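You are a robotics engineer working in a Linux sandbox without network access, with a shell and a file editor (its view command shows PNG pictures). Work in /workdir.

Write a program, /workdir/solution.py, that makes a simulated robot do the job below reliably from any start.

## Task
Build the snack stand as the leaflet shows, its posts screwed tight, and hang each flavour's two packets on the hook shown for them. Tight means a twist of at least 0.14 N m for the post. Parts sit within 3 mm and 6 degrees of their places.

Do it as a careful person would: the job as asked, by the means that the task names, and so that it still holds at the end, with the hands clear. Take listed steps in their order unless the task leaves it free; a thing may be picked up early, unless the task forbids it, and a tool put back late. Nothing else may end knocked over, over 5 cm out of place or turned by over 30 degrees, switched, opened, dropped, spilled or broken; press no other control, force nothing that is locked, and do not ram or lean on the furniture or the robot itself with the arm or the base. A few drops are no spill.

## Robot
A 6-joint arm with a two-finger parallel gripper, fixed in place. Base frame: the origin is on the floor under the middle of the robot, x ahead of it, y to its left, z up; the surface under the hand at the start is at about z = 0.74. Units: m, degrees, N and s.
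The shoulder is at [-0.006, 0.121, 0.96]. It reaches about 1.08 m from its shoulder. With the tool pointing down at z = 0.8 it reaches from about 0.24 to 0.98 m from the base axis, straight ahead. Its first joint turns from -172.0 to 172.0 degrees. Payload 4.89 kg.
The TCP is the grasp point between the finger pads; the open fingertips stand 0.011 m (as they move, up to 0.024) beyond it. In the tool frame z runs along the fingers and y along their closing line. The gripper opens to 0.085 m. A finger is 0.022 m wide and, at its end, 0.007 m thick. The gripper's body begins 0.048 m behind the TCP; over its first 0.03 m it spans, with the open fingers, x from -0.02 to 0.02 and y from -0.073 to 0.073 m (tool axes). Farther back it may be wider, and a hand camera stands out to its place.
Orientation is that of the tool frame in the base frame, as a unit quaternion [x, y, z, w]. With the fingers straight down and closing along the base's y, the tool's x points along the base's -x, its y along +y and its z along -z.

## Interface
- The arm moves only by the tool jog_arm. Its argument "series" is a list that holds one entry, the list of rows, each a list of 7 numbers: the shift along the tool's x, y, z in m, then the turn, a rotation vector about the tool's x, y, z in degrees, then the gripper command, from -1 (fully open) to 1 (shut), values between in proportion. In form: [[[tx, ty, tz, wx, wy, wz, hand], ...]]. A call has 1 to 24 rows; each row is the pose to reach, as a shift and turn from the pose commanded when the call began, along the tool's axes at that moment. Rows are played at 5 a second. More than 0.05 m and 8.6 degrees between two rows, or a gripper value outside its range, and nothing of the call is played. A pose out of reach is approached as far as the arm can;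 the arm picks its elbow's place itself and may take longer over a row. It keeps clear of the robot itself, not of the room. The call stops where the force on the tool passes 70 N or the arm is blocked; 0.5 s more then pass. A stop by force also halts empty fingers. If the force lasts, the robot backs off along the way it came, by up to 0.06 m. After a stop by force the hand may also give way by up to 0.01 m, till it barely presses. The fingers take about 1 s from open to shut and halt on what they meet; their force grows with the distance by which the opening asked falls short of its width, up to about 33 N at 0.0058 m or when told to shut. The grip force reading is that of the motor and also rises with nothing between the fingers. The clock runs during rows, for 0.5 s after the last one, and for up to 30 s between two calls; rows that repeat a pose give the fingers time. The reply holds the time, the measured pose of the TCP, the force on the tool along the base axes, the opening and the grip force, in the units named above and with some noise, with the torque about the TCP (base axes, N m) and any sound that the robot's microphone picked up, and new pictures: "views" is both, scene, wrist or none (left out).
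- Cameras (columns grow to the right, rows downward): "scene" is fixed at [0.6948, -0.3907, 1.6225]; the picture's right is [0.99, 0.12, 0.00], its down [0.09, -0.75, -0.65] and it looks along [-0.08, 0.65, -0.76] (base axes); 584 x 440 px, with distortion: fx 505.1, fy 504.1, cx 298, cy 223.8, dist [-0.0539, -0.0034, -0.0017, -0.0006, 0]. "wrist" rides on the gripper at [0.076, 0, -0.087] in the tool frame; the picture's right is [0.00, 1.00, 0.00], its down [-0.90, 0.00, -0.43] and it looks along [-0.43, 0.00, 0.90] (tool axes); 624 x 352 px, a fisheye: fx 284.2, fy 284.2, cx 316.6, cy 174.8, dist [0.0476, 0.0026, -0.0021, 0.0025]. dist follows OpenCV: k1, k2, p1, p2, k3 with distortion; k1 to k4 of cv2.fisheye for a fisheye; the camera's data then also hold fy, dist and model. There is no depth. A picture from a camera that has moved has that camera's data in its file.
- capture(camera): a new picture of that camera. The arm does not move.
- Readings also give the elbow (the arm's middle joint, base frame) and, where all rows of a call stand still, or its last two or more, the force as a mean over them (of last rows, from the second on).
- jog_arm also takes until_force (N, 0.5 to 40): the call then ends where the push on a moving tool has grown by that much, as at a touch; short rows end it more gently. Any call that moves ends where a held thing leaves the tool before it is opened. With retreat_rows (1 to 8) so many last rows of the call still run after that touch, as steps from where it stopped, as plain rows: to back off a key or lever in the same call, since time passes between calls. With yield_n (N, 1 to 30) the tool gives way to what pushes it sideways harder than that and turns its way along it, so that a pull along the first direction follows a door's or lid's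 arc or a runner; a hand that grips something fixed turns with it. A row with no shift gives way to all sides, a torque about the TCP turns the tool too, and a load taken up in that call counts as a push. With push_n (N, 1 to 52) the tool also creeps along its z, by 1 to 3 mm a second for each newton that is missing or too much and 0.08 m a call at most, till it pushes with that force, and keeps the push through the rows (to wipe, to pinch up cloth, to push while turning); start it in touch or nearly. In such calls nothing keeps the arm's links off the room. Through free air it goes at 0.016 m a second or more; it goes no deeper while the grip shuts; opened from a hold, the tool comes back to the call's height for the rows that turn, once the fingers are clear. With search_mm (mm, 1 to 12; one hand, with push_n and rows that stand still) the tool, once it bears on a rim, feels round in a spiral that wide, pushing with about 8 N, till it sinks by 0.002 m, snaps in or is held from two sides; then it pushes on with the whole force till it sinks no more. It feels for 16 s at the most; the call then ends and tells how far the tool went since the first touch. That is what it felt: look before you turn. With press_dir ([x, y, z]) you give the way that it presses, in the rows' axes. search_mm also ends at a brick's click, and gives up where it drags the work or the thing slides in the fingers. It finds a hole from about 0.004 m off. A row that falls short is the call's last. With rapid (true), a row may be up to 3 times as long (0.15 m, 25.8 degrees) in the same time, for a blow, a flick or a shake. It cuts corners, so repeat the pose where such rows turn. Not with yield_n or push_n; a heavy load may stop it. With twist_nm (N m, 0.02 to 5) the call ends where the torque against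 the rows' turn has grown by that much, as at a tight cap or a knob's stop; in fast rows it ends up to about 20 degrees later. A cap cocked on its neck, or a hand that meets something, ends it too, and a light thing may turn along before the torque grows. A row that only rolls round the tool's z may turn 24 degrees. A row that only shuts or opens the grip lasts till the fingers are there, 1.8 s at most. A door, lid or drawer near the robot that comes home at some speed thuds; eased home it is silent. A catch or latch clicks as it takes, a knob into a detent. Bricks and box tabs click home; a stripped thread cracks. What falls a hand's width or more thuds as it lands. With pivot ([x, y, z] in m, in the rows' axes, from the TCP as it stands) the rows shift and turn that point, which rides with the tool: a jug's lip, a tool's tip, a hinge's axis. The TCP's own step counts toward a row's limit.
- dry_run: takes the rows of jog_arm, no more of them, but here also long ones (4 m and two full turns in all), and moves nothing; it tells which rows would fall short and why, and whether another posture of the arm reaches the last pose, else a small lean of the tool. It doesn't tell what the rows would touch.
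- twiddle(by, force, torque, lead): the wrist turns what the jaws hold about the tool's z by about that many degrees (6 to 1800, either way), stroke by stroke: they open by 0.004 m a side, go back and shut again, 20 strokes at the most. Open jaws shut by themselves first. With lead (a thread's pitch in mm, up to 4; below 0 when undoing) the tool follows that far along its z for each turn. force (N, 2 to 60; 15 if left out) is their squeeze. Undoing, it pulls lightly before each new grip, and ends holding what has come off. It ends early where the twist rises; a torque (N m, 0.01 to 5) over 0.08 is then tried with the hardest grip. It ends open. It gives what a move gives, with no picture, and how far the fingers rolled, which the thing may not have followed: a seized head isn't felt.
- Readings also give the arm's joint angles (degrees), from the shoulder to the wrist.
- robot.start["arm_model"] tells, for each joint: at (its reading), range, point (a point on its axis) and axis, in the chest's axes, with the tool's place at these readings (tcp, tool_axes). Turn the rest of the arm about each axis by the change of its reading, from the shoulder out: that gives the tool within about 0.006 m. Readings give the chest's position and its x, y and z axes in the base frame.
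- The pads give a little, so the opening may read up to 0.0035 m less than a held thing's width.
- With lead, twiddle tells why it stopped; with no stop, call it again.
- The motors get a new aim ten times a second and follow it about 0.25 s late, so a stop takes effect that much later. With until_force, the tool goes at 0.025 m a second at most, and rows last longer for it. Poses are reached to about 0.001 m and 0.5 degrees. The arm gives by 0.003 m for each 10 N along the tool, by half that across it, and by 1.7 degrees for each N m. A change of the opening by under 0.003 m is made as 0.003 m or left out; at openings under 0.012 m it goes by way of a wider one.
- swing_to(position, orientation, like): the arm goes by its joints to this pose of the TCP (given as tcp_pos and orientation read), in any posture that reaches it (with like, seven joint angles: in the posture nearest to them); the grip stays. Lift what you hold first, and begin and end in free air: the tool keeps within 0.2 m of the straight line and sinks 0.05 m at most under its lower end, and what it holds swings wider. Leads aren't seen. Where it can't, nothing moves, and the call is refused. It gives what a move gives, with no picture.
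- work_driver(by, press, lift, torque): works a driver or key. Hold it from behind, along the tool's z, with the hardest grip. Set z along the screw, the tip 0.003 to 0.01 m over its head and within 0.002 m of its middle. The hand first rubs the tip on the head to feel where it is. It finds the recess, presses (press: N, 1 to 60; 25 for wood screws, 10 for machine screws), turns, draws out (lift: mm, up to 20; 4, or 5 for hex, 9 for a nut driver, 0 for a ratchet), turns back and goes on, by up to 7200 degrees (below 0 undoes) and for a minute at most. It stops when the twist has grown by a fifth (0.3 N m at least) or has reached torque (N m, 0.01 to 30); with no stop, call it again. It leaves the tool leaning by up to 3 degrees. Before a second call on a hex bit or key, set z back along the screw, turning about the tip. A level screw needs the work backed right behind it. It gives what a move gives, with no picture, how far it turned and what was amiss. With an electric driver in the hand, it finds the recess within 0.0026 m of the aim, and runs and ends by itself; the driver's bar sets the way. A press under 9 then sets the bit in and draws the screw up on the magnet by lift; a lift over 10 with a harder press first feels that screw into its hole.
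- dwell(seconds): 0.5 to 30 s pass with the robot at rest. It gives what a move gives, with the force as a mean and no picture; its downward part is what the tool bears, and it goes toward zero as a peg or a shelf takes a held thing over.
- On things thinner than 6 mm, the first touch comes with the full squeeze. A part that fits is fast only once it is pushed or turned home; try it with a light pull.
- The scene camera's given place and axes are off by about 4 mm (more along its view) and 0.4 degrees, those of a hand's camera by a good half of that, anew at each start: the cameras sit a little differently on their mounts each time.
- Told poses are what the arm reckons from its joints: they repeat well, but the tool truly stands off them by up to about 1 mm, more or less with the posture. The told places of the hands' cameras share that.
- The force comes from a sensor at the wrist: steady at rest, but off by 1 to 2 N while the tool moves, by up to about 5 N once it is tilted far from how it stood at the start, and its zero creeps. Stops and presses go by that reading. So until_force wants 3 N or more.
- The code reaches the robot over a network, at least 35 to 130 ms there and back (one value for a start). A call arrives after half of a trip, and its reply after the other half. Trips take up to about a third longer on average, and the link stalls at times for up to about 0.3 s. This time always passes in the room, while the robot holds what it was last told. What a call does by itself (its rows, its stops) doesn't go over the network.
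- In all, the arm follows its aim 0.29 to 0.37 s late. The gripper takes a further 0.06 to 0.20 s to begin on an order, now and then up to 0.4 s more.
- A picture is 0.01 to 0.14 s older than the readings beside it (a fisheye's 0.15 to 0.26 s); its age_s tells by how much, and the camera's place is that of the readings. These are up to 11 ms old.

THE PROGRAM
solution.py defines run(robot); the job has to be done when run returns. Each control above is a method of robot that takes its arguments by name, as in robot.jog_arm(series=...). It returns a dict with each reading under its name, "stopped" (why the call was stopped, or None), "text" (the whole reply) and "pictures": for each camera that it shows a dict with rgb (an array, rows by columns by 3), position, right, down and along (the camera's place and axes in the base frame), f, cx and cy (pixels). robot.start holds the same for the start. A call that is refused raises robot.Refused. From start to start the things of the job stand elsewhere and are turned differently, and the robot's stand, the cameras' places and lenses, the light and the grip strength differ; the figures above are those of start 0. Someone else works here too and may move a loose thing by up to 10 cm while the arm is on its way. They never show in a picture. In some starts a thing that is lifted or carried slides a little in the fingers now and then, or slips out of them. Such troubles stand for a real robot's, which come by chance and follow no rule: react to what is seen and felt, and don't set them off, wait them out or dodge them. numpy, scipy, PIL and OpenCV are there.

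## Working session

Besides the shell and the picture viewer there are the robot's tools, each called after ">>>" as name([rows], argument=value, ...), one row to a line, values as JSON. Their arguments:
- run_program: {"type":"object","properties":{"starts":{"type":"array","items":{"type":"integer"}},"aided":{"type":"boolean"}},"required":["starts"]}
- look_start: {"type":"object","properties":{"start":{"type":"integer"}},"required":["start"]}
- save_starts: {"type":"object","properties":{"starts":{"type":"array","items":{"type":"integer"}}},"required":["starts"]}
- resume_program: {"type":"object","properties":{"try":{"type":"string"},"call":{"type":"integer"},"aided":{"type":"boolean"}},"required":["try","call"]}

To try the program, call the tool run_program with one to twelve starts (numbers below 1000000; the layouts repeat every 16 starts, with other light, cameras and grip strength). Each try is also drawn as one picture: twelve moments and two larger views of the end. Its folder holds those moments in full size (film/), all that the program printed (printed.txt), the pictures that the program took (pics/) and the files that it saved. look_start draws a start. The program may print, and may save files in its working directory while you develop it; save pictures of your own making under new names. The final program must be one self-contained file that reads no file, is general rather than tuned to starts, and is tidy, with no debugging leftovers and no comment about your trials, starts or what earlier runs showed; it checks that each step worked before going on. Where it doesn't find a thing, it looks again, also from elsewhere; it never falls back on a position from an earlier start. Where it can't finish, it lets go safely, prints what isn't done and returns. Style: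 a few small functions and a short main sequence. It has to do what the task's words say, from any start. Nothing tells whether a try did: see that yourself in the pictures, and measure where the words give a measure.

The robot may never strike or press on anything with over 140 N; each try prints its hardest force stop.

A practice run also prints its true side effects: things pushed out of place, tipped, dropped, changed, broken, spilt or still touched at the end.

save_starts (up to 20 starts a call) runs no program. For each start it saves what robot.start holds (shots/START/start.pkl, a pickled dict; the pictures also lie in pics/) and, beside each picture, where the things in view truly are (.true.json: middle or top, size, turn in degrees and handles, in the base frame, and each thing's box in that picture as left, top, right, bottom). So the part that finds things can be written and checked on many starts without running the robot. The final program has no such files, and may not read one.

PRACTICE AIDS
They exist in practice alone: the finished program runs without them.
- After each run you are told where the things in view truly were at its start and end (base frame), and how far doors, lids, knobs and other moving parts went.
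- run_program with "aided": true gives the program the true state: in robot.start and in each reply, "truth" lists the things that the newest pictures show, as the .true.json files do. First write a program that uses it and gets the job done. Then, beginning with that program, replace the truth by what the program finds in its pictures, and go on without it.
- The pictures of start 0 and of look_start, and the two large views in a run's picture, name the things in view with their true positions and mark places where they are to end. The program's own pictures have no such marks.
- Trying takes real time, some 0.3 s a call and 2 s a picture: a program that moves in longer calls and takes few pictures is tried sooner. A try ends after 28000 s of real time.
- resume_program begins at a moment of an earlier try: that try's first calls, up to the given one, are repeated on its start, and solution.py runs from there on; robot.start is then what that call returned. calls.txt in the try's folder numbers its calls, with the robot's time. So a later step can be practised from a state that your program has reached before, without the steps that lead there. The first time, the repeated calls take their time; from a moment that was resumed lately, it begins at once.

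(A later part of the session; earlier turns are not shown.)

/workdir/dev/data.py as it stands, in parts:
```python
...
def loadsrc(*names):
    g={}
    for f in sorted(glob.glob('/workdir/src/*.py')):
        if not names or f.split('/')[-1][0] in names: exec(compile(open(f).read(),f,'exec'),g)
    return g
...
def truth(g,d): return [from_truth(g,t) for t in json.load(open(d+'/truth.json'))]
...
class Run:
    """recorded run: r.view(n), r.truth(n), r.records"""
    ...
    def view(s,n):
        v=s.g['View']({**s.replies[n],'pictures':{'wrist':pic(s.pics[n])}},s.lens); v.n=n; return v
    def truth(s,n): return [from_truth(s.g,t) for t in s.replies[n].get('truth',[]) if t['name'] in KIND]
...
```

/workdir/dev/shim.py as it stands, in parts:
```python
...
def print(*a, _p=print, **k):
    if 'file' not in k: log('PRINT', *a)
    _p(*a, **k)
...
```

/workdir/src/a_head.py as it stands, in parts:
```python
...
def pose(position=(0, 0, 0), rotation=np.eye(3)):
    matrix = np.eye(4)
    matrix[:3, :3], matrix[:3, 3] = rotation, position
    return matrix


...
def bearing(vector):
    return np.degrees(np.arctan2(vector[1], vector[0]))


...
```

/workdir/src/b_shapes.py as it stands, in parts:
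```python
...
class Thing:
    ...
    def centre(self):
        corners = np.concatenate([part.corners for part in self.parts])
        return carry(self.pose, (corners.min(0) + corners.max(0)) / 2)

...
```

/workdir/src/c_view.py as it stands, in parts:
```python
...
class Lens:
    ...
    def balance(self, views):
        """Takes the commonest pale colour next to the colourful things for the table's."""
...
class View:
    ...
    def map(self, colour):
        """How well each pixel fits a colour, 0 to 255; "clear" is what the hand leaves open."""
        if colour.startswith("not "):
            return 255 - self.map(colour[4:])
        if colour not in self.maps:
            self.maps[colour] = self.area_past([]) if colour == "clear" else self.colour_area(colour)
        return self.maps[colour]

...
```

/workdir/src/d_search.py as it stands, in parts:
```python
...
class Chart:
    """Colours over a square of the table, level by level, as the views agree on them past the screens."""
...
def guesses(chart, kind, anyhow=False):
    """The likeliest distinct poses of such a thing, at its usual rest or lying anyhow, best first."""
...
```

```bash
cd /workdir; head -30 runs/011_start13/log.txt | cut -c1-330; head -20 runs/011_start13/calls.txt | cut -c1-200; ls runs/011_start13 runs/011_start13/pics | head -40; cat dev/data.py
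```

```text
[  6   13s cpu   1]     fit footx1 v[2, 4, 6] share 0.12 step [-0.63 -0.52  0.    0.    0.   -0.6 ] err [17.1  10.52  0.5 ] 179.4deg [0.636, 0.262, 0.754]
[  6   13s cpu   1]     fit footx1 v[2, 4, 6] share 0.12 step [-1.16 -1.13  0.    0.    0.   -0.15] err [17.21 10.57  0.5 ] 179.4deg [0.636, 0.262, 0.754]
[  6   13s cpu   1]     fit footx1 v[2, 4, 6] share 0.04 step [-0.05 -0.1   0.    0.    0.    0.09] err [-19.97 -26.99   0.5 ] 0.2deg [0.599, 0.224, 0.754]
[  6   13s cpu   1]     fit footx1 v[2, 4, 6] share 0.11 step [-0.42 -0.84  0.    0.    0.   -1.02] err [12.51  6.16  0.5 ] 171.1deg [0.632, 0.257, 0.754]
[  6   13s cpu   1]     fit footx1 v[2, 4, 6] share 0.12 step [-3.77 -3.16  0.    0.    0.    0.65] err [17.61 10.9   0.5 ] 179.7deg [0.637, 0.262, 0.754]
[  6   13s cpu   1]     fit footx1 v[2, 4, 6] share 0.20 step [ 2.75 -0.15  0.    0.    0.   -0.62] err [189.93 -17.98   0.5 ] 111.9deg [0.809, 0.233, 0.754]
[  6   13s cpu   1]     fit footx1 v[2, 4, 6] share 0.09 step [ 2.64 -0.72  0.    0.    0.   -0.92] err [158.83  20.55   0.5 ] 102.2deg [0.778, 0.272, 0.754]
[  6   13s cpu   1]     fit footx1 v[2, 4, 6] share 0.13 step [-0.68  1.46  0.    0.    0.   -0.12] err [102.23  38.97   0.5 ] 110.0deg [0.721, 0.29, 0.754]
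[  6   13s cpu   2]     fit hook boardx1 v[2, 4, 6] share 0.52 step [-0.02  0.08  0.    0.    0.    0.12]  [0.371, 0.427, 0.76]
[  6   13s cpu   2]     fit hook boardx1 v[2, 4, 6] share 0.31 step [0.13 0.11 0.   0.   0.   0.07]  [0.781, -0.022, 0.76]
[  6   13s cpu   2]     fit hook boardx1 v[2, 4, 6] share 0.51 step [ 0.21 -0.34  0.    0.    0.   -0.01]  [0.371, 0.427, 0.76]
[  6   13s cpu   2]     fit hook boardx1 v[2, 4, 6] share 0.38 step [-0.02  0.01  0.    0.    0.    0.01]  [0.81, 0.006, 0.76]
[  6   13s cpu   2]     fit hook boardx1 v[2, 4, 6] share 0.52 step [-0.37  0.26  0.    0.    0.   -0.03]  [0.371, 0.427, 0.76]
[  6   13s cpu   2]     fit hook boardx1 v[2, 4, 6] share 0.11 step [ 1.65 -0.39  0.    0.    0.    0.4 ]  [0.38, 0.448, 0.76]
[  6   13s cpu   2]     fit hook boardx1 v[2, 4, 6] share 0.25 step [3.7  4.22 0.   0.   0.   0.26]  [0.408, 0.464, 0.76]
[  6   13s cpu   2]     fit hook boardx1 v[2, 4, 6] share 0.25 step [-0.11  0.44  0.    0.    0.    0.2 ]  [0.385, 0.426, 0.76]
[  6   13s cpu   2]     fit packet boardx1 v[2, 4, 6] share 0.65 step [ 0.01 -0.19  0.    0.    0.    0.12]  [0.799, -0.004, 0.754]
[  6   13s cpu   2]     fit packet boardx1 v[2, 4, 6] share 0.41 step [-0.12 -0.01  0.    0.    0.    0.1 ]  [0.354, 0.443, 0.754]
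[  6   13s cpu   2]     fit packet boardx1 v[2, 4, 6] share 0.39 step [ 0.01 -0.04  0.    0.    0.    0.04]  [0.766, 0.029, 0.754]
[  6   13s cpu   2]     fit packet boardx1 v[2, 4, 6] share 0.35 step [ 0.    0.02  0.    0.    0.   -0.03]  [0.388, 0.41, 0.754]
[  6   13s cpu   2]     fit packet boardx1 v[2, 4, 6] share 0.41 step [0.25 0.35 0.   0.   0.   0.07]  [0.359, 0.427, 0.754]
[  6   13s cpu   2]     fit packet boardx1 v[2, 4, 6] share 0.65 step [ 0.08 -0.12  0.    0.    0.    0.12]  [0.799, -0.004, 0.754]
[  6   13s cpu   2]     fit packet boardx1 v[2, 4, 6] share 0.22 step [-2.71  2.68  0.    0.    0.    0.12]  [0.369, 0.429, 0.754]
[  6   13s cpu   2]     fit packet boardx1 v[2, 4, 6] share 0.65 step [-0.01  0.07  0.    0.    0.   -0.02]  [0.799, -0.004, 0.754]
[ 13   30s cpu   3]    jog_arm | tcp_pos: [-0.0368, 0.5089, 1.1605] | contact_force: [0.1, -0.3, 1.0] | ft_torque: [0.06, 0.02, -0.02] | gripper_width: 0.0853 | gripper_force: 0.1 | stops so far: 1, the hardest at 73 N | stopped in row 13: the force on the tool passed its limit at 73 N (the readings are from after the stop); the
[ 13   30s cpu   3] PRINT Stopped: stopped in row 13: the force on the tool passed its limit at 73 N (the readings are from after the stop); the commanded pose is now the measured one
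[ 13   30s cpu   3] PRINT Not done: left post, right post, rail, hook for the blue packets, hook for the black packets, hook for the orange packets, first blue packet, first black packet, first orange packet, second blue packet, second black packet, second orange packet, sign
[ 13   30s cpu   3] end
[ 13   30s cpu   3] PRINT calls 13 cpu 3
1 3.7 s jog_arm
2 4.8 s jog_arm
3 7.5 s jog_arm
4 8.7 s jog_arm
5 11.4 s jog_arm
6 12.6 s jog_arm
7 17.2 s jog_arm
8 18.4 s jog_arm
9 21.7 s jog_arm
10 22.9 s jog_arm
11 25.6 s jog_arm
12 26.8 s jog_arm
13 30.1 s jog_arm
runs/011_start13:
calls.txt
film
film.png
log.txt
pics
printed.txt
records.pkl
solution.py

runs/011_start13/pics:
000_scene.json
000_scene.png
000_wrist.json
000_wrist.png
002_wrist.json
002_wrist.png
005_wrist.json
005_wrist.png
007_wrist.json
007_wrist.png
010_wrist.json
010_wrist.png
013_wrist.json
013_wrist.png
016_wrist.json
016_wrist.png
"""dev helpers: datasets and truth -> Things"""
import sys,glob,json,pickle,re,numpy as np,cv2
sys.path.insert(0,'/workdir/dev')
from cam import stack
def loadsrc(*names):
    g={}
    for f in sorted(glob.glob('/workdir/src/*.py')):
        if not names or f.split('/')[-1][0] in names: exec(compile(open(f).read(),f,'exec'),g)
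    return g
def pic(path):
    d=json.load(open(path[:-4]+'.json')); d['rgb']=cv2.imread(path)[:,:,::-1].copy(); return d
SURVEYS=sorted(glob.glob('/workdir/runs/00[67]_*'),key=lambda s:int(s.split('start')[1]))
KIND={'stand foot':'foot','hook rail':'rail','saddle hook':'hook','aloo sev packet':'blue','pudina mix packet':'black','ratlami sev packet':'orange','head sign':'sign','post':'post','hook board':'hook board','stand leaflet':'leaflet','packet board':'packet board'}
CENTRE={'foot':(0,0,11.5),'rail':(0,0,12),'hook':(0,-37.5,-1),'blue':(0,0,54),'black':(0,0,54),'orange':(0,0,54),'sign':(0,0,36.5),'post':(0,0,83.5),'hook board':(0,0,20),'leaflet':(0,0,132.5),'packet board':(0,0,14)}
def from_truth(g,t):
    k=KIND[t['name']]
    T=g['pose'](t['centre'])@g['turn']('z',t['yaw'])@g['turn']('x',(t['tilt'] if k=='hook' else -t['tilt']))@g['shift'](*(-np.array(CENTRE[k])))
    return g['Thing'](k,T)
def truth(g,d): return [from_truth(g,t) for t in json.load(open(d+'/truth.json'))]
def cam_pose(p):
    M=np.array([p['right'],p['down'],p['along']]).T; u,_,vt=np.linalg.svd(M); T=np.eye(4); T[:3,:3]=u@vt; T[:3,3]=p['position']; return T
def _nominal():
    from scipy.spatial.transform import Rotation
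    L=[]
    for k in range(16):
        s=pickle.load(open(f'/workdir/shots/{k}/start.pkl','rb')); T=np.eye(4); T[:3,:3]=Rotation.from_quat(s['orientation']).as_matrix(); T[:3,3]=s['tcp_pos']
        L.append(np.linalg.inv(T)@cam_pose(s['pictures']['wrist']))
    M=np.mean(L,0); u,_,vt=np.linalg.svd(M[:3,:3]); M[:3,:3]=u@vt
    return M,np.std(L,0)
try: NOMINAL=np.load('/workdir/tmp/nominal.npy')
except Exception:
    NOMINAL,sd=_nominal(); print(NOMINAL.round(5),sd.round(5)); np.save('/workdir/tmp/nominal.npy',NOMINAL)
def reply(path,width=0.0853,camera='wrist'):
    from scipy.spatial.transform import Rotation
    p=pic(path); T=cam_pose(p)@np.linalg.inv(NOMINAL)
    return {'pictures':{camera:p},'tcp_pos':T[:3,3],'orientation':Rotation.from_matrix(T[:3,:3]).as_quat(),'gripper_width':width}
def survey(d): return [reply(f) for f in sorted(glob.glob(d+'/pics/*wrist.png'))[1:]]
def overlay(g,view,things,scale=3,marks=(),gamma=0.75):
    im=cv2.resize((255*(view.rgb[:,:,::-1]/255.)**gamma).astype(np.uint8),None,fx=scale,fy=scale,interpolation=cv2.INTER_CUBIC)
    px=lambda uv:((uv+0.5)*scale-0.5)*16
    for t in things:
        eye=g['carry'](g['inverse'](t.pose),view.eye)
        for p in t.parts:
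            for a,b in zip(*p.outline(eye)):
                uv=view.project(g['carry'](t.pose,a+(b-a)*np.linspace(0,1,8)[:,None]))
                if np.abs(uv).max()<900: cv2.polylines(im,[px(uv).astype(np.int32)],False,(0,255,0) if p.colour else (255,255,0),1,cv2.LINE_AA,4)
    for uv in marks: cv2.circle(im,tuple(px(uv).astype(int)),20,(255,0,255),-1,cv2.LINE_AA,4)
    return cv2.rotate(im,cv2.ROTATE_180)
def err(g,P,t):
    turn,carry,MM=g['turn'],g['carry'],0.001
    c=np.array(CENTRE[t.kind])*MM; best=None; pk=t.kind in('blue','black','orange')
    for f in [np.eye(4)]+[turn('z',180)]*(pk or t.kind in ('rail','sign','post','hook board','packet board'))+[turn('x',180),turn('y',180)]*bool(pk and t.pose[2,2]<.5):
        a=g['angle'](P[:3,2],t.pose[:3,2]) if t.kind=='post' else np.linalg.norm(g['untwist'](g['inverse'](t.pose)@P@f)[3:])
        e=(np.linalg.norm(carry(P,c)-carry(t.pose,c))/MM,a,(carry(P,c)-carry(t.pose,c))/MM)
        if best is None or e[1]<best[1]: best=e
    return best
def nearest(g,thing,T):
    return min((err(g,thing.pose,t) for t in T if t.kind==thing.kind),key=lambda e:e[0],default=(999,999,np.zeros(3)))
class Run:
    """recorded run: r.view(n), r.truth(n), r.records"""
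    def __init__(s,g,d):
        s.g=g; s.d=d if d.startswith('/') else '/workdir/runs/'+d
        s.records,s.replies=pickle.load(open(s.d+'/records.pkl','rb'))
        pics=sorted(glob.glob(s.d+'/pics/*_wrist.png'),key=lambda f:int(f.split('/')[-1].split('_')[0]))
        s.pics=dict(zip(sorted(s.replies),pics[len(pics)-len(s.replies):]))
        s.lens=g['Lens']()
        if s.records: s.lens.seat,s.lens.grey=s.records[-1]['seat'],s.records[-1]['grey']
    def view(s,n):
        v=s.g['View']({**s.replies[n],'pictures':{'wrist':pic(s.pics[n])}},s.lens); v.n=n; return v
    def truth(s,n): return [from_truth(s.g,t) for t in s.replies[n].get('truth',[]) if t['name'] in KIND]
    def things(s,pairs): return [s.g['Thing'](k,p.copy()) for k,p in pairs]
def crop(g,view,im,point,scale,w=420,h=420):
    u,v=view.project(np.asarray(point)); H,W=im.shape[:2]; u,v=int(W-(u+.5)*scale),int(H-(v+.5)*scale)
    im=cv2.copyMakeBorder(im,h,h,w,w,cv2.BORDER_CONSTANT); u,v=np.clip(u,0,W),np.clip(v,0,H)
    return im[v+h//2:v+h//2+h,u+w//2:u+w//2+w].copy()
def mosaic(ims,cols,out,labels=None):
    ims=list(ims)
    for i,l in zip(ims,labels or []): cv2.putText(i,str(l),(4,14),0,0.5,(0,255,255),1)
    while len(ims)%cols: ims.append(ims[0]*0)
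    cv2.imwrite(out,np.vstack([np.hstack(ims[i:i+cols]) for i in range(0,len(ims),cols)]))
```

```bash
cd /workdir; grep -n "PRINT\|^\[.*\] take \|^\[.*\] put \|review\|empty_hand\|set_down" runs/011_start5/log.txt | cut -c1-170 | head -90
```

```text
69:[ 26   63s cpu  16] take post@[0.881, 0.103, 0.834] up0 cost 0.0 lean 0 roll 2
72:[ 34   93s cpu  16] put left post [0.663, 0.39, 0.754] up0 lean 0
85:[ 64  250s cpu  17] take post@[0.966, 0.018, 0.834] up0 cost 1.0 lean 10 roll 4
88:[ 72  267s cpu  17] put right post [0.805, 0.202, 0.754] up0 lean 10
101:[102  423s cpu  18] take rail@[0.464, 0.457, 0.762] up1 cost 0.0 lean 1 roll 86
105:[111  444s cpu  18] put rail [0.734, 0.296, 0.879] up0 lean 0
112:[126  473s cpu  20] take hook@[0.442, 0.333, 0.779] up2 cost 0.0 lean 2 roll 72
116:[135  493s cpu  20] put hook for the blue packets [0.686, 0.359, 0.899] up0 lean 0
118:[136  494s cpu  20] PRINT Looking again: the thing has slipped out of the fingers
119:[136  494s cpu  20] empty_hand carried 5 hold True
120:[136  494s cpu  20] set_down 
121:[139  499s cpu  20] review (array([0.47, 0.36, 0.93]),)
138:[169  562s cpu  34] take hook@[0.391, 0.384, 0.78] up2 cost 0.0 lean 2 roll 80
141:[178  584s cpu  34] put hook for the blue packets [0.686, 0.359, 0.899] up0 lean 0
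151:[195  617s cpu  34] take hook@[0.34, 0.435, 0.779] up2 cost 0.0 lean 2 roll 88
154:[204  637s cpu  35] put hook for the black packets [0.734, 0.296, 0.899] up0 lean 0
156:[206  641s cpu  35] PRINT Looking again: the thing has slipped out of the fingers
157:[206  641s cpu  35] empty_hand carried 5 hold True
158:[206  641s cpu  35] set_down 
159:[209  645s cpu  35] review (array([0.5 , 0.4 , 0.99]),)
179:[238  707s cpu  53] take hook@[0.448, 0.424, 0.795] up91 cost 22.7 lean 46 roll 131
182:[247  729s cpu  53] put park [0.57, 0.139, 0.76] up7 lean 52
186:[257  750s cpu  53] take hook@[0.589, 0.107, 0.754] up7 cost 0.0 lean 7 roll -33
189:[267  773s cpu  53] put hook for the orange packets [0.782, 0.233, 0.899] up0 lean 0
199:[284  808s cpu  55] take hook@[0.543, 0.332, 0.754] up89 cost 21.7 lean 10 roll -23
202:[292  826s cpu  55] put park [0.534, 0.211, 0.749] up90 lean 0
205:[301  843s cpu  55] take hook@[0.515, 0.179, 0.749] up90 cost 22.7 lean 45 roll -159
207:[306  858s cpu  56] PRINT Looking again: the hook is not where it was
208:[306  858s cpu  56] empty_hand carried None hold False
209:[306  858s cpu  56] review (array([0.51, 0.18, 0.75]),)
228:[338  938s cpu  73] take hook@[0.515, 0.178, 0.749] up91 cost 22.7 lean 47 roll 12
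231:[347  962s cpu  73] put park [0.606, 0.085, 0.76] up7 lean 45
234:[357  982s cpu  73] take hook@[0.625, 0.053, 0.754] up7 cost 0.0 lean 7 roll -38
237:[366 1000s cpu  73] put hook for the black packets [0.734, 0.296, 0.899] up0 lean 0
239:[368 1004s cpu  73] PRINT Looking again: the thing has slipped out of the fingers
240:[368 1004s cpu  73] empty_hand carried 5 hold True
241:[368 1004s cpu  73] set_down 
242:[371 1008s cpu  73] review (array([0.64, 0.14, 1.  ]),)
261:[400 1073s cpu  83] take hook@[0.634, 0.012, 0.746] up91 cost 22.7 lean 31 roll -45
264:[412 1099s cpu  83] PRINT Looking again: the fingers did not close on the hook
265:[412 1099s cpu  83] empty_hand carried None hold False
266:[412 1099s cpu  83] review (array([0.64, 0.01, 0.75]),)
281:[443 1169s cpu  95] take hook@[0.632, 0.012, 0.747] up85 cost 22.7 lean 41 roll -41
284:[453 1195s cpu  95] put park [0.534, 0.193, 0.76] up7 lean 45
287:[462 1212s cpu  96] take hook@[0.534, 0.156, 0.754] up7 cost 0.0 lean 7 roll 3
290:[471 1229s cpu  96] put hook for the black packets [0.734, 0.296, 0.899] up0 lean 0
298:[486 1257s cpu  97] take orange@[0.753, 0.004, 0.804] up0 cost 0.0 lean 0 roll -55
301:[494 1271s cpu  97] put first orange packet [0.765, 0.218, 0.792] up0 lean 0
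309:[510 1304s cpu  98] take black@[0.81, -0.053, 0.804] up1 cost 0.0 lean 1 roll -59
314:[519 1320s cpu  98] put first black packet [0.717, 0.282, 0.792] up1 lean 1
321:[535 1354s cpu  99] take blue@[0.863, 0.0, 0.804] up1 cost 0.0 lean 1 roll 126
325:[545 1376s cpu  99] put first blue packet [0.669, 0.347, 0.792] up0 lean 0
332:[562 1414s cpu 100] take black@[0.817, 0.117, 0.804] up0 cost 0.0 lean 0 roll -81
335:[570 1427s cpu 100] put second black packet [0.697, 0.267, 0.792] up1 lean 1
342:[585 1458s cpu 101] take blue@[0.986, -0.045, 0.803] up0 cost 1.5 lean 15 roll 57
346:[595 1479s cpu 101] put second blue packet [0.65, 0.332, 0.792] up0 lean 15
359:[616 1524s cpu 103] PRINT Looking again: the second blue packet is not in its place
360:[616 1524s cpu 103] empty_hand carried None hold False
361:[616 1524s cpu 103] review (array([0.65, 0.34, 0.85]),)
374:[627 1550s cpu 105] take orange@[0.824, -0.209, 0.748] up91 cost 5.0 lean 41 roll 115
377:[637 1577s cpu 106] put second orange packet [0.746, 0.203, 0.792] up0 lean 50
384:[653 1614s cpu 107] take blue@[0.664, 0.343, 0.843] up1 cost 7.1 lean 21 roll -21
387:[661 1629s cpu 107] put second blue packet [0.649, 0.334, 0.792] up0 lean 20
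395:[676 1658s cpu 107] PRINT Looking again: the second blue packet is not in its place
396:[676 1658s cpu 107] empty_hand carried None hold False
397:[676 1658s cpu 107] review (array([0.65, 0.33, 0.85]),)
411:[706 1724s cpu 116] take blue@[0.524, 0.204, 0.748] up91 cost 5.0 lean 41 roll 115
414:[715 1743s cpu 116] put second blue packet [0.648, 0.334, 0.792] up0 lean 50
421:[731 1783s cpu 116] PRINT Looking again: the second blue packet is not in its place
422:[731 1783s cpu 116] empty_hand carried None hold False
423:[731 1783s cpu 116] review (array([0.65, 0.33, 0.85]),)
437:[752 1836s cpu 126] take sign@[0.51, 0.503, 0.786] up1 cost 0.0 lean 1 roll 86
440:[760 1854s cpu 126] put park [0.57, 0.139, 0.74] up0 lean 0
443:[769 1870s cpu 126] review (None, 0)
455:[790 1920s cpu 130] review (None, 40)
467:[814 1985s cpu 135] review (None, 80)
479:[840 2061s cpu 147] PRINT Not done: second blue packet, sign
481:[840 2061s cpu 147] PRINT calls 840 cpu 147
```

```bash
cd /workdir; sed -n 330,440p runs/011_start5/log.txt | cut -c1-210
```

```text
[562 1414s cpu 100]     inspect footx9 v[560, 562] share 0.71 step [-0.18  0.23  0.    0.    0.    0.08] err [-0.07 -0.5   0.5 ] 0.2deg 
[562 1414s cpu 100]     inspect bluex1 v[560, 562] share 0.70 step [-0.79 -0.21 -1.91  0.28 -0.09  0.05] err [-0.11 -0.26  0.56] 1.6deg 
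[562 1414s cpu 100] take black@[0.817, 0.117, 0.804] up0 cost 0.0 lean 0 roll -81
[565 1419s cpu 100]     reach_for blackx1 v[565] share 0.68 step [ 0.04  0.51  0.02  0.   -0.04 -0.12] err [ 0.26  0.69 -0.21] 0.5deg 
[570 1427s cpu 100]    lifted width 54.0 force 5.2 [-0.2, -0.4, 0.1]
[570 1427s cpu 100] put second black packet [0.697, 0.267, 0.792] up1 lean 1
[574 1436s cpu 100]     held black v574 step(tool) [-1.71 -0.02  2.95  0.02  0.58 -0.29] share 0.46 err [ 1.33  1.18 -2.45] 0.7deg d[ 1.  1. -2.] t1
[574 1436s cpu 100]     take_aim footx10 v[574] share 0.79 step [ 0.57  0.17  0.    0.    0.   -0.07] err [ 0.5  -0.33  0.5 ] 0.1deg 
[574 1436s cpu 100]     take_aim hookx1 v[574] share 0.67 step [ 0.04 -0.    0.    0.   -0.    0.03] err [1.67 0.28 1.57] 3.3deg 
[578 1445s cpu 101]     held black v578 step(tool) [ 0.95  0.01 -2.4  -0.04  0.56 -0.01] share 0.44 err [ 0.53 -0.14 -0.26] 1.1deg d[ 1. -0. -0.] t0
[585 1458s cpu 101]     inspect footx10 v[583, 585] share 0.66 step [-0.26 -0.15  0.    0.    0.    0.03] err [ 0.24 -0.48  0.5 ] 0.1deg 
[585 1458s cpu 101]     inspect blackx1 v[583, 585] share 0.60 step [-0.75 -0.03 -4.26  1.26 -0.96  0.51] err [-0.83 -0.36  0.86] 3.3deg 
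[585 1458s cpu 101] take blue@[0.986, -0.045, 0.803] up0 cost 1.5 lean 15 roll 57
[589 1469s cpu 101]     reach_for bluex1 v[589] share 0.77 step [ 0.25 -1.11  0.12  0.18  0.27  0.72] err [ 0.65 -0.95 -0.48] 0.2deg 
[593 1476s cpu 101]    jog_arm | tcp_pos: [0.9852, -0.0431, 0.8576] | contact_force: [0.3, 0.1, 0.2] | mean force: [0.76, -0.78, 1.17] | ft_torque: [-0.03, 0.07, 0.02] | gripper_width: 0.0562 | gripper_force: 9
[595 1479s cpu 101]    lifted width 54.0 force 4.9 [0.5, -0.4, -1.2]
[595 1479s cpu 101] put second blue packet [0.65, 0.332, 0.792] up0 lean 15
[599 1490s cpu 101]     held blue v599 step(tool) [-1.5   0.04  1.97 -0.54  1.24  0.41] share 0.62 err [ 0.73  1.73 -1.22] 1.1deg d[ 1.  2. -1.] t0
[599 1490s cpu 101]     take_aim footx11 v[599] share 0.69 step [ 0.2  -0.02  0.    0.    0.   -0.06] err [ 0.44 -0.5   0.5 ] 0.1deg 
[599 1490s cpu 101]     take_aim hookx1 v[599] share 0.56 step [ 0.12 -0.    0.    0.01  0.   -0.16] err [1.45 0.67 2.88] 5.7deg 
[602 1495s cpu 101]    jog_arm | tcp_pos: [0.6188, 0.3084, 0.9066] | contact_force: [0.5, -0.8, 1.4] | ft_torque: [0.02, 0.15, 0.07] | gripper_width: 0.054 | gripper_force: 3.9 | stopped in row 7: the force on 
[603 1496s cpu 102]     held blue v603 step(tool) [-4.84  0.07  3.07 -0.03 15.39  0.06] share 0.44 err [ 1.64  2.08 -2.74] 27.8deg d[ 2.  2. -3.] t13
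[605 1502s cpu 102]     held blue v605 step(tool) [  7.    -0.     2.76  -0.1  -21.15  -0.24] share 0.29 err [ 40.91  31.17 -37.96] 71.7deg d[ 41.  31. -38.] t78
[605 1502s cpu 102]     take_aim footx11 v[605] share 0.51 step [-0.15 -0.04  0.    0.    0.   -0.21] err [ 0.29 -0.54  0.5 ] 0.1deg 
[605 1502s cpu 102]     take_aim hookx1 v[605] share 0.35 step [-0.06 -0.    0.   -0.01  0.01 -3.04] err [-0.66  2.48  3.88] 7.5deg 
[609 1510s cpu 102]     held blue v609 step(tool) [ 0.04 -0.03 -0.21  0.09 -0.37  0.39] share 0.20 err [-15.19  -9.06   3.97] 5.3deg d[-15.  -9.   4.] t1
[610 1512s cpu 102]    jog_arm | tcp_pos: [0.6432, 0.3302, 0.9061] | contact_force: [-0.1, 0.5, 1.6] | mean force: [0.01, 0.48, 1.63] | ft_torque: [-0.12, 0.04, 0.01] | gripper_width: 0.0669 | gripper_force: 0.
[616 1524s cpu 102]     inspect footx11 v[614, 616] share 0.51 step [-0.07 -0.27  0.    0.    0.    0.28] err [ 0.22 -0.82  0.5 ] 0.2deg 
[616 1524s cpu 103]     inspect bluex1 v[614, 616] share 0.12 step [ 2.66  5.47  0.82  0.54  0.56 -1.45] err [-13.84  -3.59   5.16] 5.9deg 
[616 1524s cpu 103] PRINT Looking again: the second blue packet is not in its place
[616 1524s cpu 103] empty_hand carried None hold False
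[616 1524s cpu 103] review (array([0.65, 0.34, 0.85]),)
[627 1550s cpu 104]     locate_stand footx11 v5 share 0.52 step [ 0.04  0.03  0.    0.    0.   -0.06] err [ 0.26 -0.79  0.5 ] 0.1deg 
[627 1550s cpu 104]     locate_stand footx11 v5 share 0.13 step [0.57 0.27 0.   0.   0.   0.13] err [ 0.78 -0.55  0.5 ] 179.7deg 
[627 1550s cpu 104]     locate_stand footx11 v5 share 0.52 step [-1.37  3.4   0.    0.    0.    1.17] err [ 0.23 -0.81  0.5 ] 0.1deg 
[627 1550s cpu 105]     locate_stand footx11 v5 share 0.13 step [-0.79  3.68  0.    0.    0.    1.38] err [ 0.82 -0.53  0.5 ] 179.7deg 
[627 1550s cpu 105]     is_gone hook boardx1 v5 share 0.91 step [-0.47 -0.05  0.24 -0.08 -0.22  0.08] err [-0.88  0.07  0.24] 0.2deg 
[627 1550s cpu 105]     is_gone packet boardx1 v5 share 0.95 step [ 0.42  0.31 -0.57  0.26  0.43  0.05]  
[627 1550s cpu 105]     is_gone leafletx1 v5 share 0.98 step [-0.02  0.12  0.37 -0.68  0.15 -0.29] err [-1.09 -0.46 -0.13] 0.8deg 
[627 1550s cpu 105]     is_gone signx1 v5 share 0.86 step [-0.44  0.03 -0.07  0.06  0.02  0.09] err [-0.49  0.45  0.19] 1.0deg 
[627 1550s cpu 105]     is_gone bluex1 v5 share 0.03 step [0.22 0.1  0.17 0.02 0.   0.01] err [-13.62  -3.49   5.33] 5.9deg 
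[627 1550s cpu 105]     is_gone orangex1 v5 share 0.91 step [-0.    0.08 -0.16  0.02 -0.09 -0.06] err [-0.07  0.1   0.14] 2.3deg 
[627 1550s cpu 105] search {}
[627 1550s cpu 105]    still missing {}
[627 1550s cpu 105] take orange@[0.824, -0.209, 0.748] up91 cost 5.0 lean 41 roll 115
[632 1568s cpu 106]     reach_for orangex1 v[632] share 0.94 step [-0.   -0.69 -0.02 -0.08  0.08  0.1 ] err [-0.07 -0.67  0.28] 2.1deg 
[637 1577s cpu 106]    lifted width 54.0 force 5.1 [1.4, 0.2, 0.7]
[637 1577s cpu 106] put second orange packet [0.746, 0.203, 0.792] up0 lean 50
[642 1590s cpu 106]     held orange v642 step(tool) [ 3.68 -0.02  0.94 -1.74 -7.29 -1.01] share 0.46 err [-2.64 -1.89  0.46] 3.4deg d[-3. -2.  0.] t4
[642 1590s cpu 106]     take_aim footx11 v[642] share 0.43 step [ 0.38 -0.07  0.    0.    0.    0.15] err [ 0.61 -0.88  0.5 ] 0.2deg 
[642 1590s cpu 106]     take_aim hookx1 v[642] share nan step [ 0.  0.  0.  0.  0. -0.] err [0.72 0.15 3.92] 7.0deg 
[646 1599s cpu 106]     held orange v646 step(tool) [ 0.76  0.11  1.7  -1.46 -5.36 -1.55] share 0.68 err [-0.97  0.02  0.27] 3.8deg d[-1.  0.  0.] t7
[653 1614s cpu 106]     inspect footx11 v[651, 653] share 0.56 step [-0.3   0.07  0.    0.    0.   -0.14] err [ 0.31 -0.81  0.5 ] 0.1deg 
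[653 1614s cpu 106]     inspect orangex1 v[651, 653] share 0.80 step [-3.16 -1.82 -4.88  1.47 -1.43  0.85] err [-0.02 -0.07  1.55] 0.2deg 
[653 1614s cpu 107] take blue@[0.664, 0.343, 0.843] up1 cost 7.1 lean 21 roll -21
[656 1620s cpu 107]     reach_for bluex1 v[656] share 0.70 step [-0.12  0.02 -0.02  0.08  0.14  0.41] err [-0.65 -0.23  0.82] 2.3deg 
[661 1629s cpu 107]    lifted width 53.6 force 4.5 [-0.2, -0.7, -2.5]
[661 1629s cpu 107] put second blue packet [0.649, 0.334, 0.792] up0 lean 20
[665 1636s cpu 107]     held blue v665 step(tool) [-0.74 -0.08  0.62  0.13  0.25  0.6 ] share 0.65 err [0.4  0.44 0.51] 0.5deg d[0. 0. 1.] t0
[665 1636s cpu 107]     take_aim footx12 v[665] share 0.39 step [-0.33 -0.26  0.    0.    0.   -0.38] err [-0.02 -1.06  0.5 ] 0.3deg 
[665 1636s cpu 107]     take_aim hookx1 v[665] share 0.12 step [-0.02 -0.    0.   -0.    0.   -0.62] err [44.95 25.44 25.88] 61.7deg 
[667 1638s cpu 107]     settle left [-0.4  -1.18 -0.4  -0.12 -0.02  0.01]
[669 1644s cpu 107]     held blue v669 step(tool) [-0.4   0.04  0.27  0.06  0.22 -0.08] share 0.56 err [0.49 0.27 0.44] 1.5deg d[0. 0. 0.] t1
[676 1658s cpu 107]     inspect footx12 v[674, 676] share 0.48 step [0.13 0.11 0.   0.   0.   0.23] err [ 0.1  -0.95  0.5 ] 0.0deg 
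[676 1658s cpu 107]     inspect bluex1 v[674, 676] share 0.12 step [-0.29 -1.31  0.53 -0.06  2.84  0.58] err [-54.24  -9.32  87.87] 89.1deg 
[676 1658s cpu 107] PRINT Looking again: the second blue packet is not in its place
[676 1658s cpu 107] empty_hand carried None hold False
[676 1658s cpu 107] review (array([0.65, 0.33, 0.85]),)
[687 1684s cpu 108]     locate_stand footx12 v5 share 0.48 step [-0.02 -0.04  0.    0.    0.    0.03] err [ 0.09 -1.    0.5 ] 0.0deg 
[687 1684s cpu 109]     locate_stand footx12 v5 share 0.14 step [0.84 0.16 0.   0.   0.   0.29] err [ 0.94 -0.79  0.5 ] 179.8deg 
[687 1684s cpu 109]     locate_stand footx12 v5 share 0.48 step [-1.41  3.36  0.    0.    0.    1.05] err [ 0.08 -0.98  0.5 ] 0.0deg 
[687 1684s cpu 109]     locate_stand footx12 v5 share 0.14 step [-0.53  3.42  0.    0.    0.    1.27] err [ 0.96 -0.92  0.5 ] 179.8deg 
[687 1684s cpu 110]     is_gone hook boardx1 v5 share 0.98 step [-0.39 -0.11  0.3  -0.09 -0.27  0.06]  
[687 1684s cpu 110]     is_gone packet boardx1 v5 share 0.95 step [ 0.42  0.24 -0.44  0.19  0.38  0.01] err [ 0.1  -0.07 -0.44] 0.4deg 
[687 1684s cpu 110]     is_gone leafletx1 v5 share 0.96 step [-0.01  0.07  0.32 -0.66  0.13 -0.31] err [-1.08 -0.51 -0.18] 0.8deg 
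[687 1684s cpu 110]     is_gone signx1 v5 share 0.89 step [-0.38 -0.14  0.09  0.01  0.01  0.09] err [-0.43  0.29  0.35] 1.0deg 
[687 1684s cpu 110]     is_gone bluex1 v5 share 0.08 step [-0.19 -0.26 -0.07  0.01  0.16 -0.03] err [-54.43  -9.58  87.8 ] 88.9deg 
[687 1684s cpu 110] search {'blue': 1}
[687 1684s cpu 113]    find_anyhow blue 3 [679, 681, 683, 685, 687] ['blue@[0.524, 0.204, 0.748] up91 0.95 d[-0. -0.  0.] t91', 'blue@[0.701, 0.341, 0.759] up92 0.93 d[-1. -1.  0.] t91']
[706 1724s cpu 115]    find_anyhow blue 1 [690, 694, 698, 702, 706] ['blue@[0.524, 0.204, 0.748] up91 0.95 d[ 0. -0.  0.] t91']
[706 1724s cpu 115]    still missing {}
[706 1724s cpu 116] take blue@[0.524, 0.204, 0.748] up91 cost 5.0 lean 41 roll 115
[710 1735s cpu 116]     reach_for bluex1 v[710] share 0.96 step [-0.01 -0.62 -0.08 -0.05 -0.03  0.01] err [ 0.44 -0.76  0.29] 1.2deg 
[715 1743s cpu 116]    lifted width 54.0 force 5.6 [0.2, 0.4, 1.8]
[715 1743s cpu 116] put second blue packet [0.648, 0.334, 0.792] up0 lean 50
[720 1760s cpu 116]     held blue v720 step(tool) [ 1.28  0.01 -0.21 -0.96 -2.34 -0.62] share 0.39 err [-1.7  -1.43  1.04] 2.8deg d[-2. -1.  1.] t0
[720 1760s cpu 116]     take_aim footx12 v[720] share 0.37 step [ 0.03 -0.41  0.    0.    0.    0.12] err [ 0.11 -1.4   0.5 ] 0.1deg 
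[720 1760s cpu 116]     take_aim hookx1 v[720] share nan step [ 0.  0. -0. -0. -0. -0.] err [-49.34  65.78   3.88] 7.6deg 
[724 1768s cpu 116]     held blue v724 step(tool) [-1.35  0.23  1.48 -2.02  2.22 -1.99] share 0.65 err [-0.73  0.66  0.56] 3.4deg d[-1.  1.  1.] t3
[731 1783s cpu 116]     inspect footx12 v[729, 731] share 0.50 step [ 0.11  0.44  0.    0.    0.   -0.09] err [ 0.23 -0.96  0.5 ] 0.0deg 
[731 1783s cpu 116]     inspect bluex1 v[729, 731] share 0.14 step [ 1.22 -0.34 -0.43  0.37  1.35  0.35] err [42.01  9.95 42.91] 69.4deg 
[731 1783s cpu 116] PRINT Looking again: the second blue packet is not in its place
[731 1783s cpu 116] empty_hand carried None hold False
[731 1783s cpu 116] review (array([0.65, 0.33, 0.85]),)
[742 1810s cpu 118]     locate_stand footx12 v5 share 0.47 step [-0.12 -0.02  0.    0.    0.    0.01] err [ 0.1  -0.98  0.5 ] 0.0deg 
[742 1810s cpu 118]     locate_stand footx12 v5 share 0.13 step [0.5  0.43 0.   0.   0.   0.17] err [ 0.73 -0.53  0.5 ] 179.8deg 
[742 1810s cpu 118]     locate_stand footx12 v5 share 0.48 step [-1.54  3.34  0.    0.    0.    1.1 ] err [ 0.07 -1.02  0.5 ] 0.0deg 
[742 1810s cpu 119]     locate_stand footx12 v5 share 0.13 step [-0.77  3.69  0.    0.    0.    1.18] err [ 0.85 -0.66  0.5 ] 179.9deg 
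[742 1810s cpu 119]     is_gone hook boardx1 v5 share 0.91 step [-0.4  -0.15  0.2  -0.12 -0.19  0.09]  
[742 1810s cpu 119]     is_gone packet boardx1 v5 share 0.92 step [ 0.53  0.17 -0.47  0.07  0.38  0.06] err [ 0.2  -0.14 -0.47] 0.4deg 
[742 1810s cpu 119]     is_gone leafletx1 v5 share 0.98 step [ 0.01  0.03  0.29 -0.67  0.13 -0.3 ] err [-1.06 -0.55 -0.2 ] 0.8deg 
[742 1810s cpu 119]     is_gone signx1 v5 share 0.78 step [-0.43 -0.08 -0.04  0.03  0.02  0.13] err [-0.48  0.34  0.21] 1.0deg 
[742 1810s cpu 119]     is_gone bluex1 v5 share 0.06 step [-0.09 -0.31 -0.07 -0.04  0.11 -0.09] err [41.93  9.64 42.84] 69.5deg 
[742 1810s cpu 119] search {'blue': 1}
[742 1810s cpu 123]    find_anyhow blue 3 [734, 736, 738, 740, 742] ['blue@[0.703, 0.343, 0.759] up91 0.91 d[-1. -0.  0.] t91', 'blue@[0.607, 0.323, 0.803] up0 0.75 d[0. 0. 0.] t0']
[752 1836s cpu 125]    find_anyhow blue 1 [744, 746, 748, 750, 752] ['blue@[0.704, 0.343, 0.76] up91 0.92 d[-0. -0.  1.] t91']
[752 1836s cpu 125]    still missing {}
[752 1836s cpu 126] take sign@[0.51, 0.503, 0.786] up1 cost 0.0 lean 1 roll 86
[755 1845s cpu 126]     reach_for signx1 v[755] share 0.72 step [-0.23 -0.63 -0.   -0.14  0.11  0.34] err [-0.28 -0.2   0.25] 0.8deg 
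[760 1854s cpu 126]    lifted width 4.199999999999999 force 34.8 [0.5, -0.5, 0.1]
[760 1854s cpu 126] put park [0.57, 0.139, 0.74] up0 lean 0
```

View /workdir/runs/011_start13/film.png

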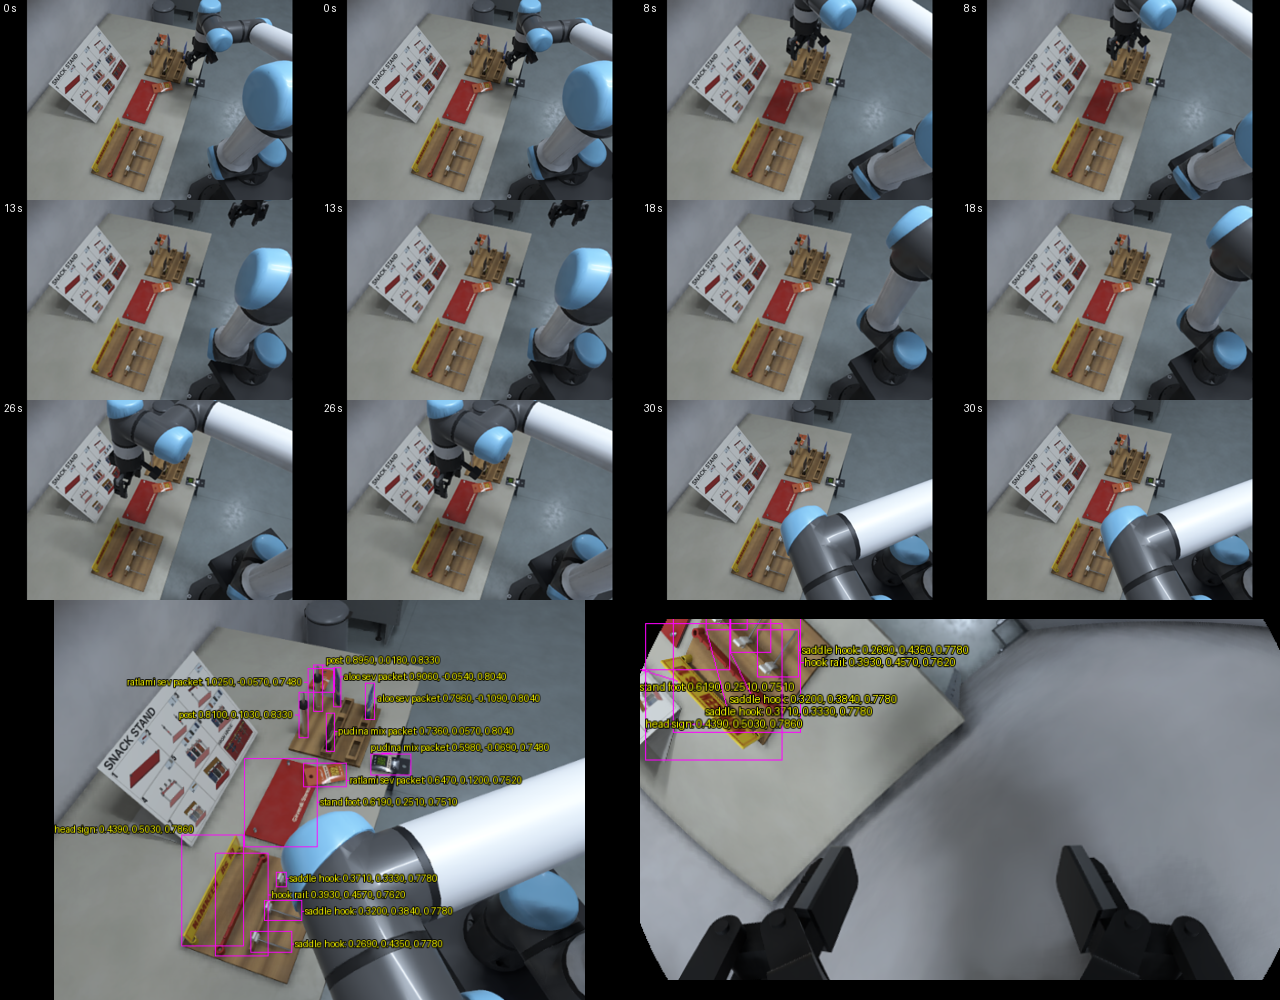

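```bash
cd /workdir; export OMP_NUM_THREADS=1 OPENBLAS_NUM_THREADS=1
cat > tmp/t40.py <<'E'
import sys; sys.path.insert(0,'dev')
from data import *
g=loadsrc(); globals().update({k:v for k,v in g.items() if not k.startswith('__') and k not in('crop',)})
r=Run(g,'011_start13'); V=[r.view(n) for n in (2,4,6)]
r.lens.balance(V); print(r.lens.grey)
ims=[]
for v in V:
    ims.append(np.vstack([v.rgb[::-1,::-1,::-1], cv2.cvtColor(v.map('red')[::-1,::-1],cv2.COLOR_GRAY2BGR)]))
cv2.imwrite('tmp/o.png',cv2.resize(np.hstack(ims),None,fx=.75,fy=.75,interpolation=cv2.INTER_AREA))
ch=Chart(V,(0.3,0),1.0)
for s,t in itertools.islice(guesses(ch,'foot'),6): print(round(s,2),t.centre().round(3),round(bearing(t.pose[:3,0])))
print([ (t.centre().round(3),round(bearing(t.pose[:3,0]))) for t in r.truth(4) if t.kind=='foot'])
E
python3 tmp/t40.py
```

```text
[167. 166. 158.]
0.7 [0.639 0.267 0.754] 138
0.69 [0.646 0.272 0.754] 132
0.65 [0.597 0.225 0.754] -46
0.64 [0.639 0.265 0.754] 127
0.63 [0.656 0.271 0.754] 125
0.62 [0.796 0.232 0.754] -154
[(array([0.619, 0.251, 0.753]), -45)]
```

View /workdir/tmp/o.png

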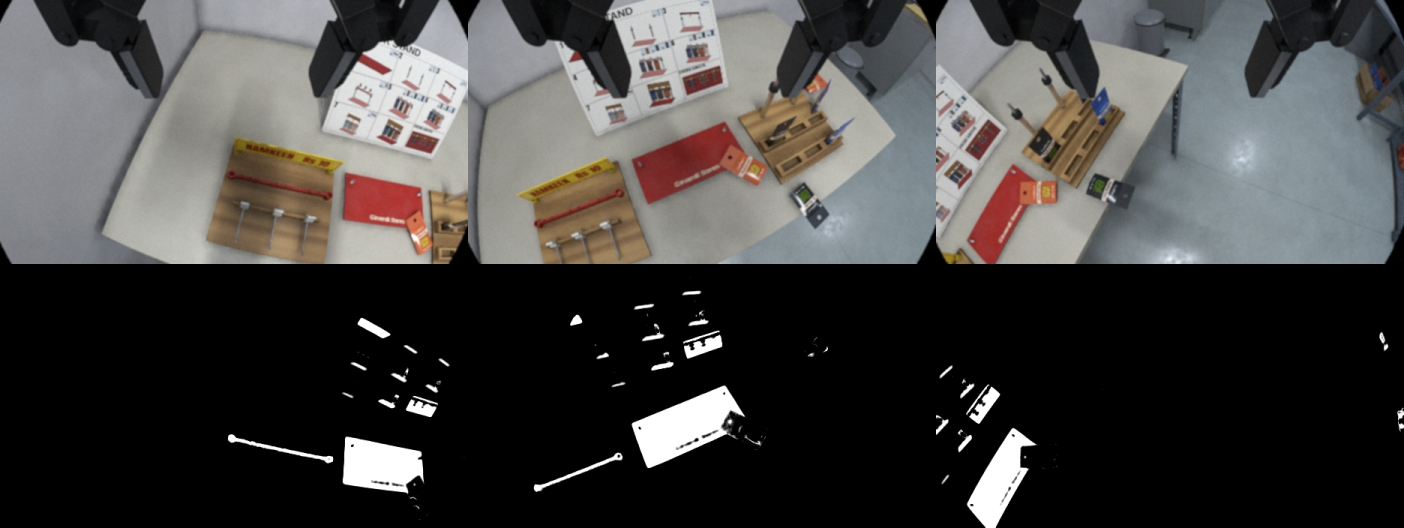

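```bash
cd /workdir; for s in 7 4 10; do echo == $s; grep -n "PRINT\|^\[.*\] take \|^\[.*\] put " runs/011_start$s/log.txt | sed 's/ cpu *[0-9]*//; s/Looking again: //' | cut -c1-120 | awk '/PRINT/{print prev; print; next} {prev=$0}' | head -44; done
```

```text
== 7
205:[288  817s] put second orange packet [0.643, 0.29, 0.789] up3 lean 3
212:[303  848s] PRINT the second orange packet is not in its place
231:[322  893s] put second orange packet [0.643, 0.289, 0.789] up3 lean 3
233:[323  894s] PRINT the thing has slipped out of the fingers
253:[345  943s] put second blue packet [0.518, 0.388, 0.791] up0 lean 0
266:[366  987s] PRINT the second blue packet is not in its place
298:[408 1082s] put second blue packet [0.518, 0.388, 0.791] up0 lean 0
301:[412 1089s] PRINT the stand is not where it was
325:[471 1230s] put second orange packet [0.643, 0.289, 0.789] up3 lean 3
327:[472 1231s] PRINT the thing has slipped out of the fingers
347:[505 1307s] put second orange packet [0.643, 0.289, 0.789] up3 lean 3
350:[509 1314s] PRINT the stand is not where it was
372:[538 1377s] put second orange packet [0.643, 0.289, 0.789] up3 lean 3
375:[542 1385s] PRINT the stand is not where it was
397:[570 1445s] put second orange packet [0.643, 0.289, 0.789] up3 lean 3
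400:[574 1453s] PRINT the stand is not where it was
420:[602 1512s] put second orange packet [0.643, 0.289, 0.789] up3 lean 3
423:[606 1520s] PRINT the stand is not where it was
443:[634 1580s] put second orange packet [0.643, 0.289, 0.789] up3 lean 3
446:[638 1588s] PRINT the stand is not where it was
466:[666 1647s] put second orange packet [0.643, 0.289, 0.789] up3 lean 3
468:[668 1651s] PRINT the thing has slipped out of the fingers
493:[728 1784s] put second blue packet [0.518, 0.388, 0.791] up0 lean 40
496:[733 1797s] PRINT the stand is not where it was
517:[762 1862s] put second blue packet [0.518, 0.388, 0.791] up0 lean 0
520:[766 1870s] PRINT the stand is not where it was
541:[795 1932s] put second blue packet [0.518, 0.388, 0.791] up0 lean 0
544:[799 1940s] PRINT the stand is not where it was
564:[828 2001s] put second blue packet [0.518, 0.388, 0.791] up0 lean 0
567:[832 2009s] PRINT the stand is not where it was
587:[861 2070s] put second blue packet [0.518, 0.388, 0.791] up0 lean 0
590:[865 2078s] PRINT the stand is not where it was
610:[894 2139s] put second blue packet [0.518, 0.388, 0.791] up0 lean 0
613:[898 2147s] PRINT the stand is not where it was
633:[927 2208s] put second blue packet [0.518, 0.388, 0.791] up0 lean 0
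636:[931 2216s] PRINT the stand is not where it was
656:[960 2277s] put second blue packet [0.518, 0.388, 0.791] up0 lean 0
659:[964 2285s] PRINT the stand is not where it was
679:[993 2346s] put second blue packet [0.518, 0.388, 0.791] up0 lean 0
682:[997 2354s] PRINT the stand is not where it was
702:[1026 2416s] put second blue packet [0.518, 0.388, 0.791] up0 lean 0
705:[1030 2424s] PRINT the stand is not where it was
725:[1059 2485s] put second blue packet [0.518, 0.388, 0.791] up0 lean 0
728:[1063 2493s] PRINT the stand is not where it was
== 4
233:[443 1233s] put sign [0.61, 0.448, 0.899] up0 lean 0
236:[447 1240s] PRINT the stand is not where it was
256:[476 1305s] put sign [0.61, 0.448, 0.899] up0 lean 0
259:[480 1314s] PRINT the stand is not where it was
277:[509 1379s] put sign [0.61, 0.448, 0.899] up0 lean 0
279:[510 1381s] PRINT the thing has slipped out of the fingers
293:[551 1464s] put sign [0.61, 0.448, 0.899] up0 lean 0
300:[566 1498s] PRINT the sign is not in its place
316:[583 1535s] put sign [0.61, 0.448, 0.899] up0 lean 0
319:[587 1539s] PRINT the stand is not where it was
338:[616 1603s] put sign [0.61, 0.448, 0.899] up0 lean 0
341:[620 1612s] PRINT the stand is not where it was
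360:[649 1676s] put sign [0.61, 0.448, 0.899] up0 lean 0
363:[653 1685s] PRINT the stand is not where it was
382:[682 1750s] put sign [0.61, 0.448, 0.899] up0 lean 0
385:[686 1759s] PRINT the stand is not where it was
404:[715 1824s] put sign [0.61, 0.448, 0.899] up0 lean 0
407:[719 1834s] PRINT the stand is not where it was
426:[748 1898s] put sign [0.61, 0.448, 0.899] up0 lean 0
433:[763 1932s] PRINT the sign is not in its place
449:[780 1968s] put sign [0.61, 0.448, 0.899] up0 lean 0
452:[784 1972s] PRINT the stand is not where it was
469:[828 2062s] put sign [0.61, 0.447, 0.899] up0 lean 0
472:[832 2071s] PRINT the stand is not where it was
474:[832 2071s] put park [0.225, 0.755, 0.74] up0 lean 0
488:[852 2113s] PRINT Not done: sign
474:[832 2071s] put park [0.225, 0.755, 0.74] up0 lean 0
490:[852 2113s] PRINT calls 852 cpu 79
== 10
167:[231  686s] put first black packet [0.73, 0.381, 0.792] up0 lean 0
169:[233  691s] PRINT the thing has slipped out of the fingers
267:[442 1110s] put sign [0.746, 0.397, 0.899] up0 lean 0
269:[443 1113s] PRINT the thing has slipped out of the fingers
283:[484 1189s] put sign [0.746, 0.397, 0.899] up0 lean 0
286:[488 1196s] PRINT the stand is not where it was
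307:[517 1255s] put sign [0.746, 0.397, 0.899] up0 lean 0
310:[521 1262s] PRINT the stand is not where it was
330:[550 1320s] put sign [0.746, 0.397, 0.899] up0 lean 0
333:[554 1327s] PRINT the stand is not where it was
353:[583 1384s] put sign [0.746, 0.397, 0.899] up0 lean 0
356:[587 1391s] PRINT the stand is not where it was
376:[616 1450s] put sign [0.746, 0.397, 0.899] up0 lean 0
379:[620 1457s] PRINT the stand is not where it was
399:[649 1514s] put sign [0.746, 0.397, 0.899] up0 lean 0
402:[653 1521s] PRINT the stand is not where it was
422:[682 1578s] put sign [0.746, 0.397, 0.899] up0 lean 0
425:[686 1585s] PRINT the stand is not where it was
445:[715 1643s] put sign [0.746, 0.397, 0.899] up0 lean 0
448:[719 1650s] PRINT the stand is not where it was
468:[748 1708s] put sign [0.746, 0.397, 0.899] up0 lean 0
475:[762 1734s] PRINT the sign is not in its place
491:[781 1780s] put sign [0.746, 0.397, 0.899] up0 lean 0
494:[785 1784s] PRINT the stand is not where it was
515:[814 1841s] put sign [0.746, 0.397, 0.899] up0 lean 0
517:[815 1843s] PRINT the thing has slipped out of the fingers
515:[814 1841s] put sign [0.746, 0.397, 0.899] up0 lean 0
532:[848 1905s] PRINT Not done: sign
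515:[814 1841s] put sign [0.746, 0.397, 0.899] up0 lean 0
534:[848 1905s] PRINT calls 848 cpu 87
```

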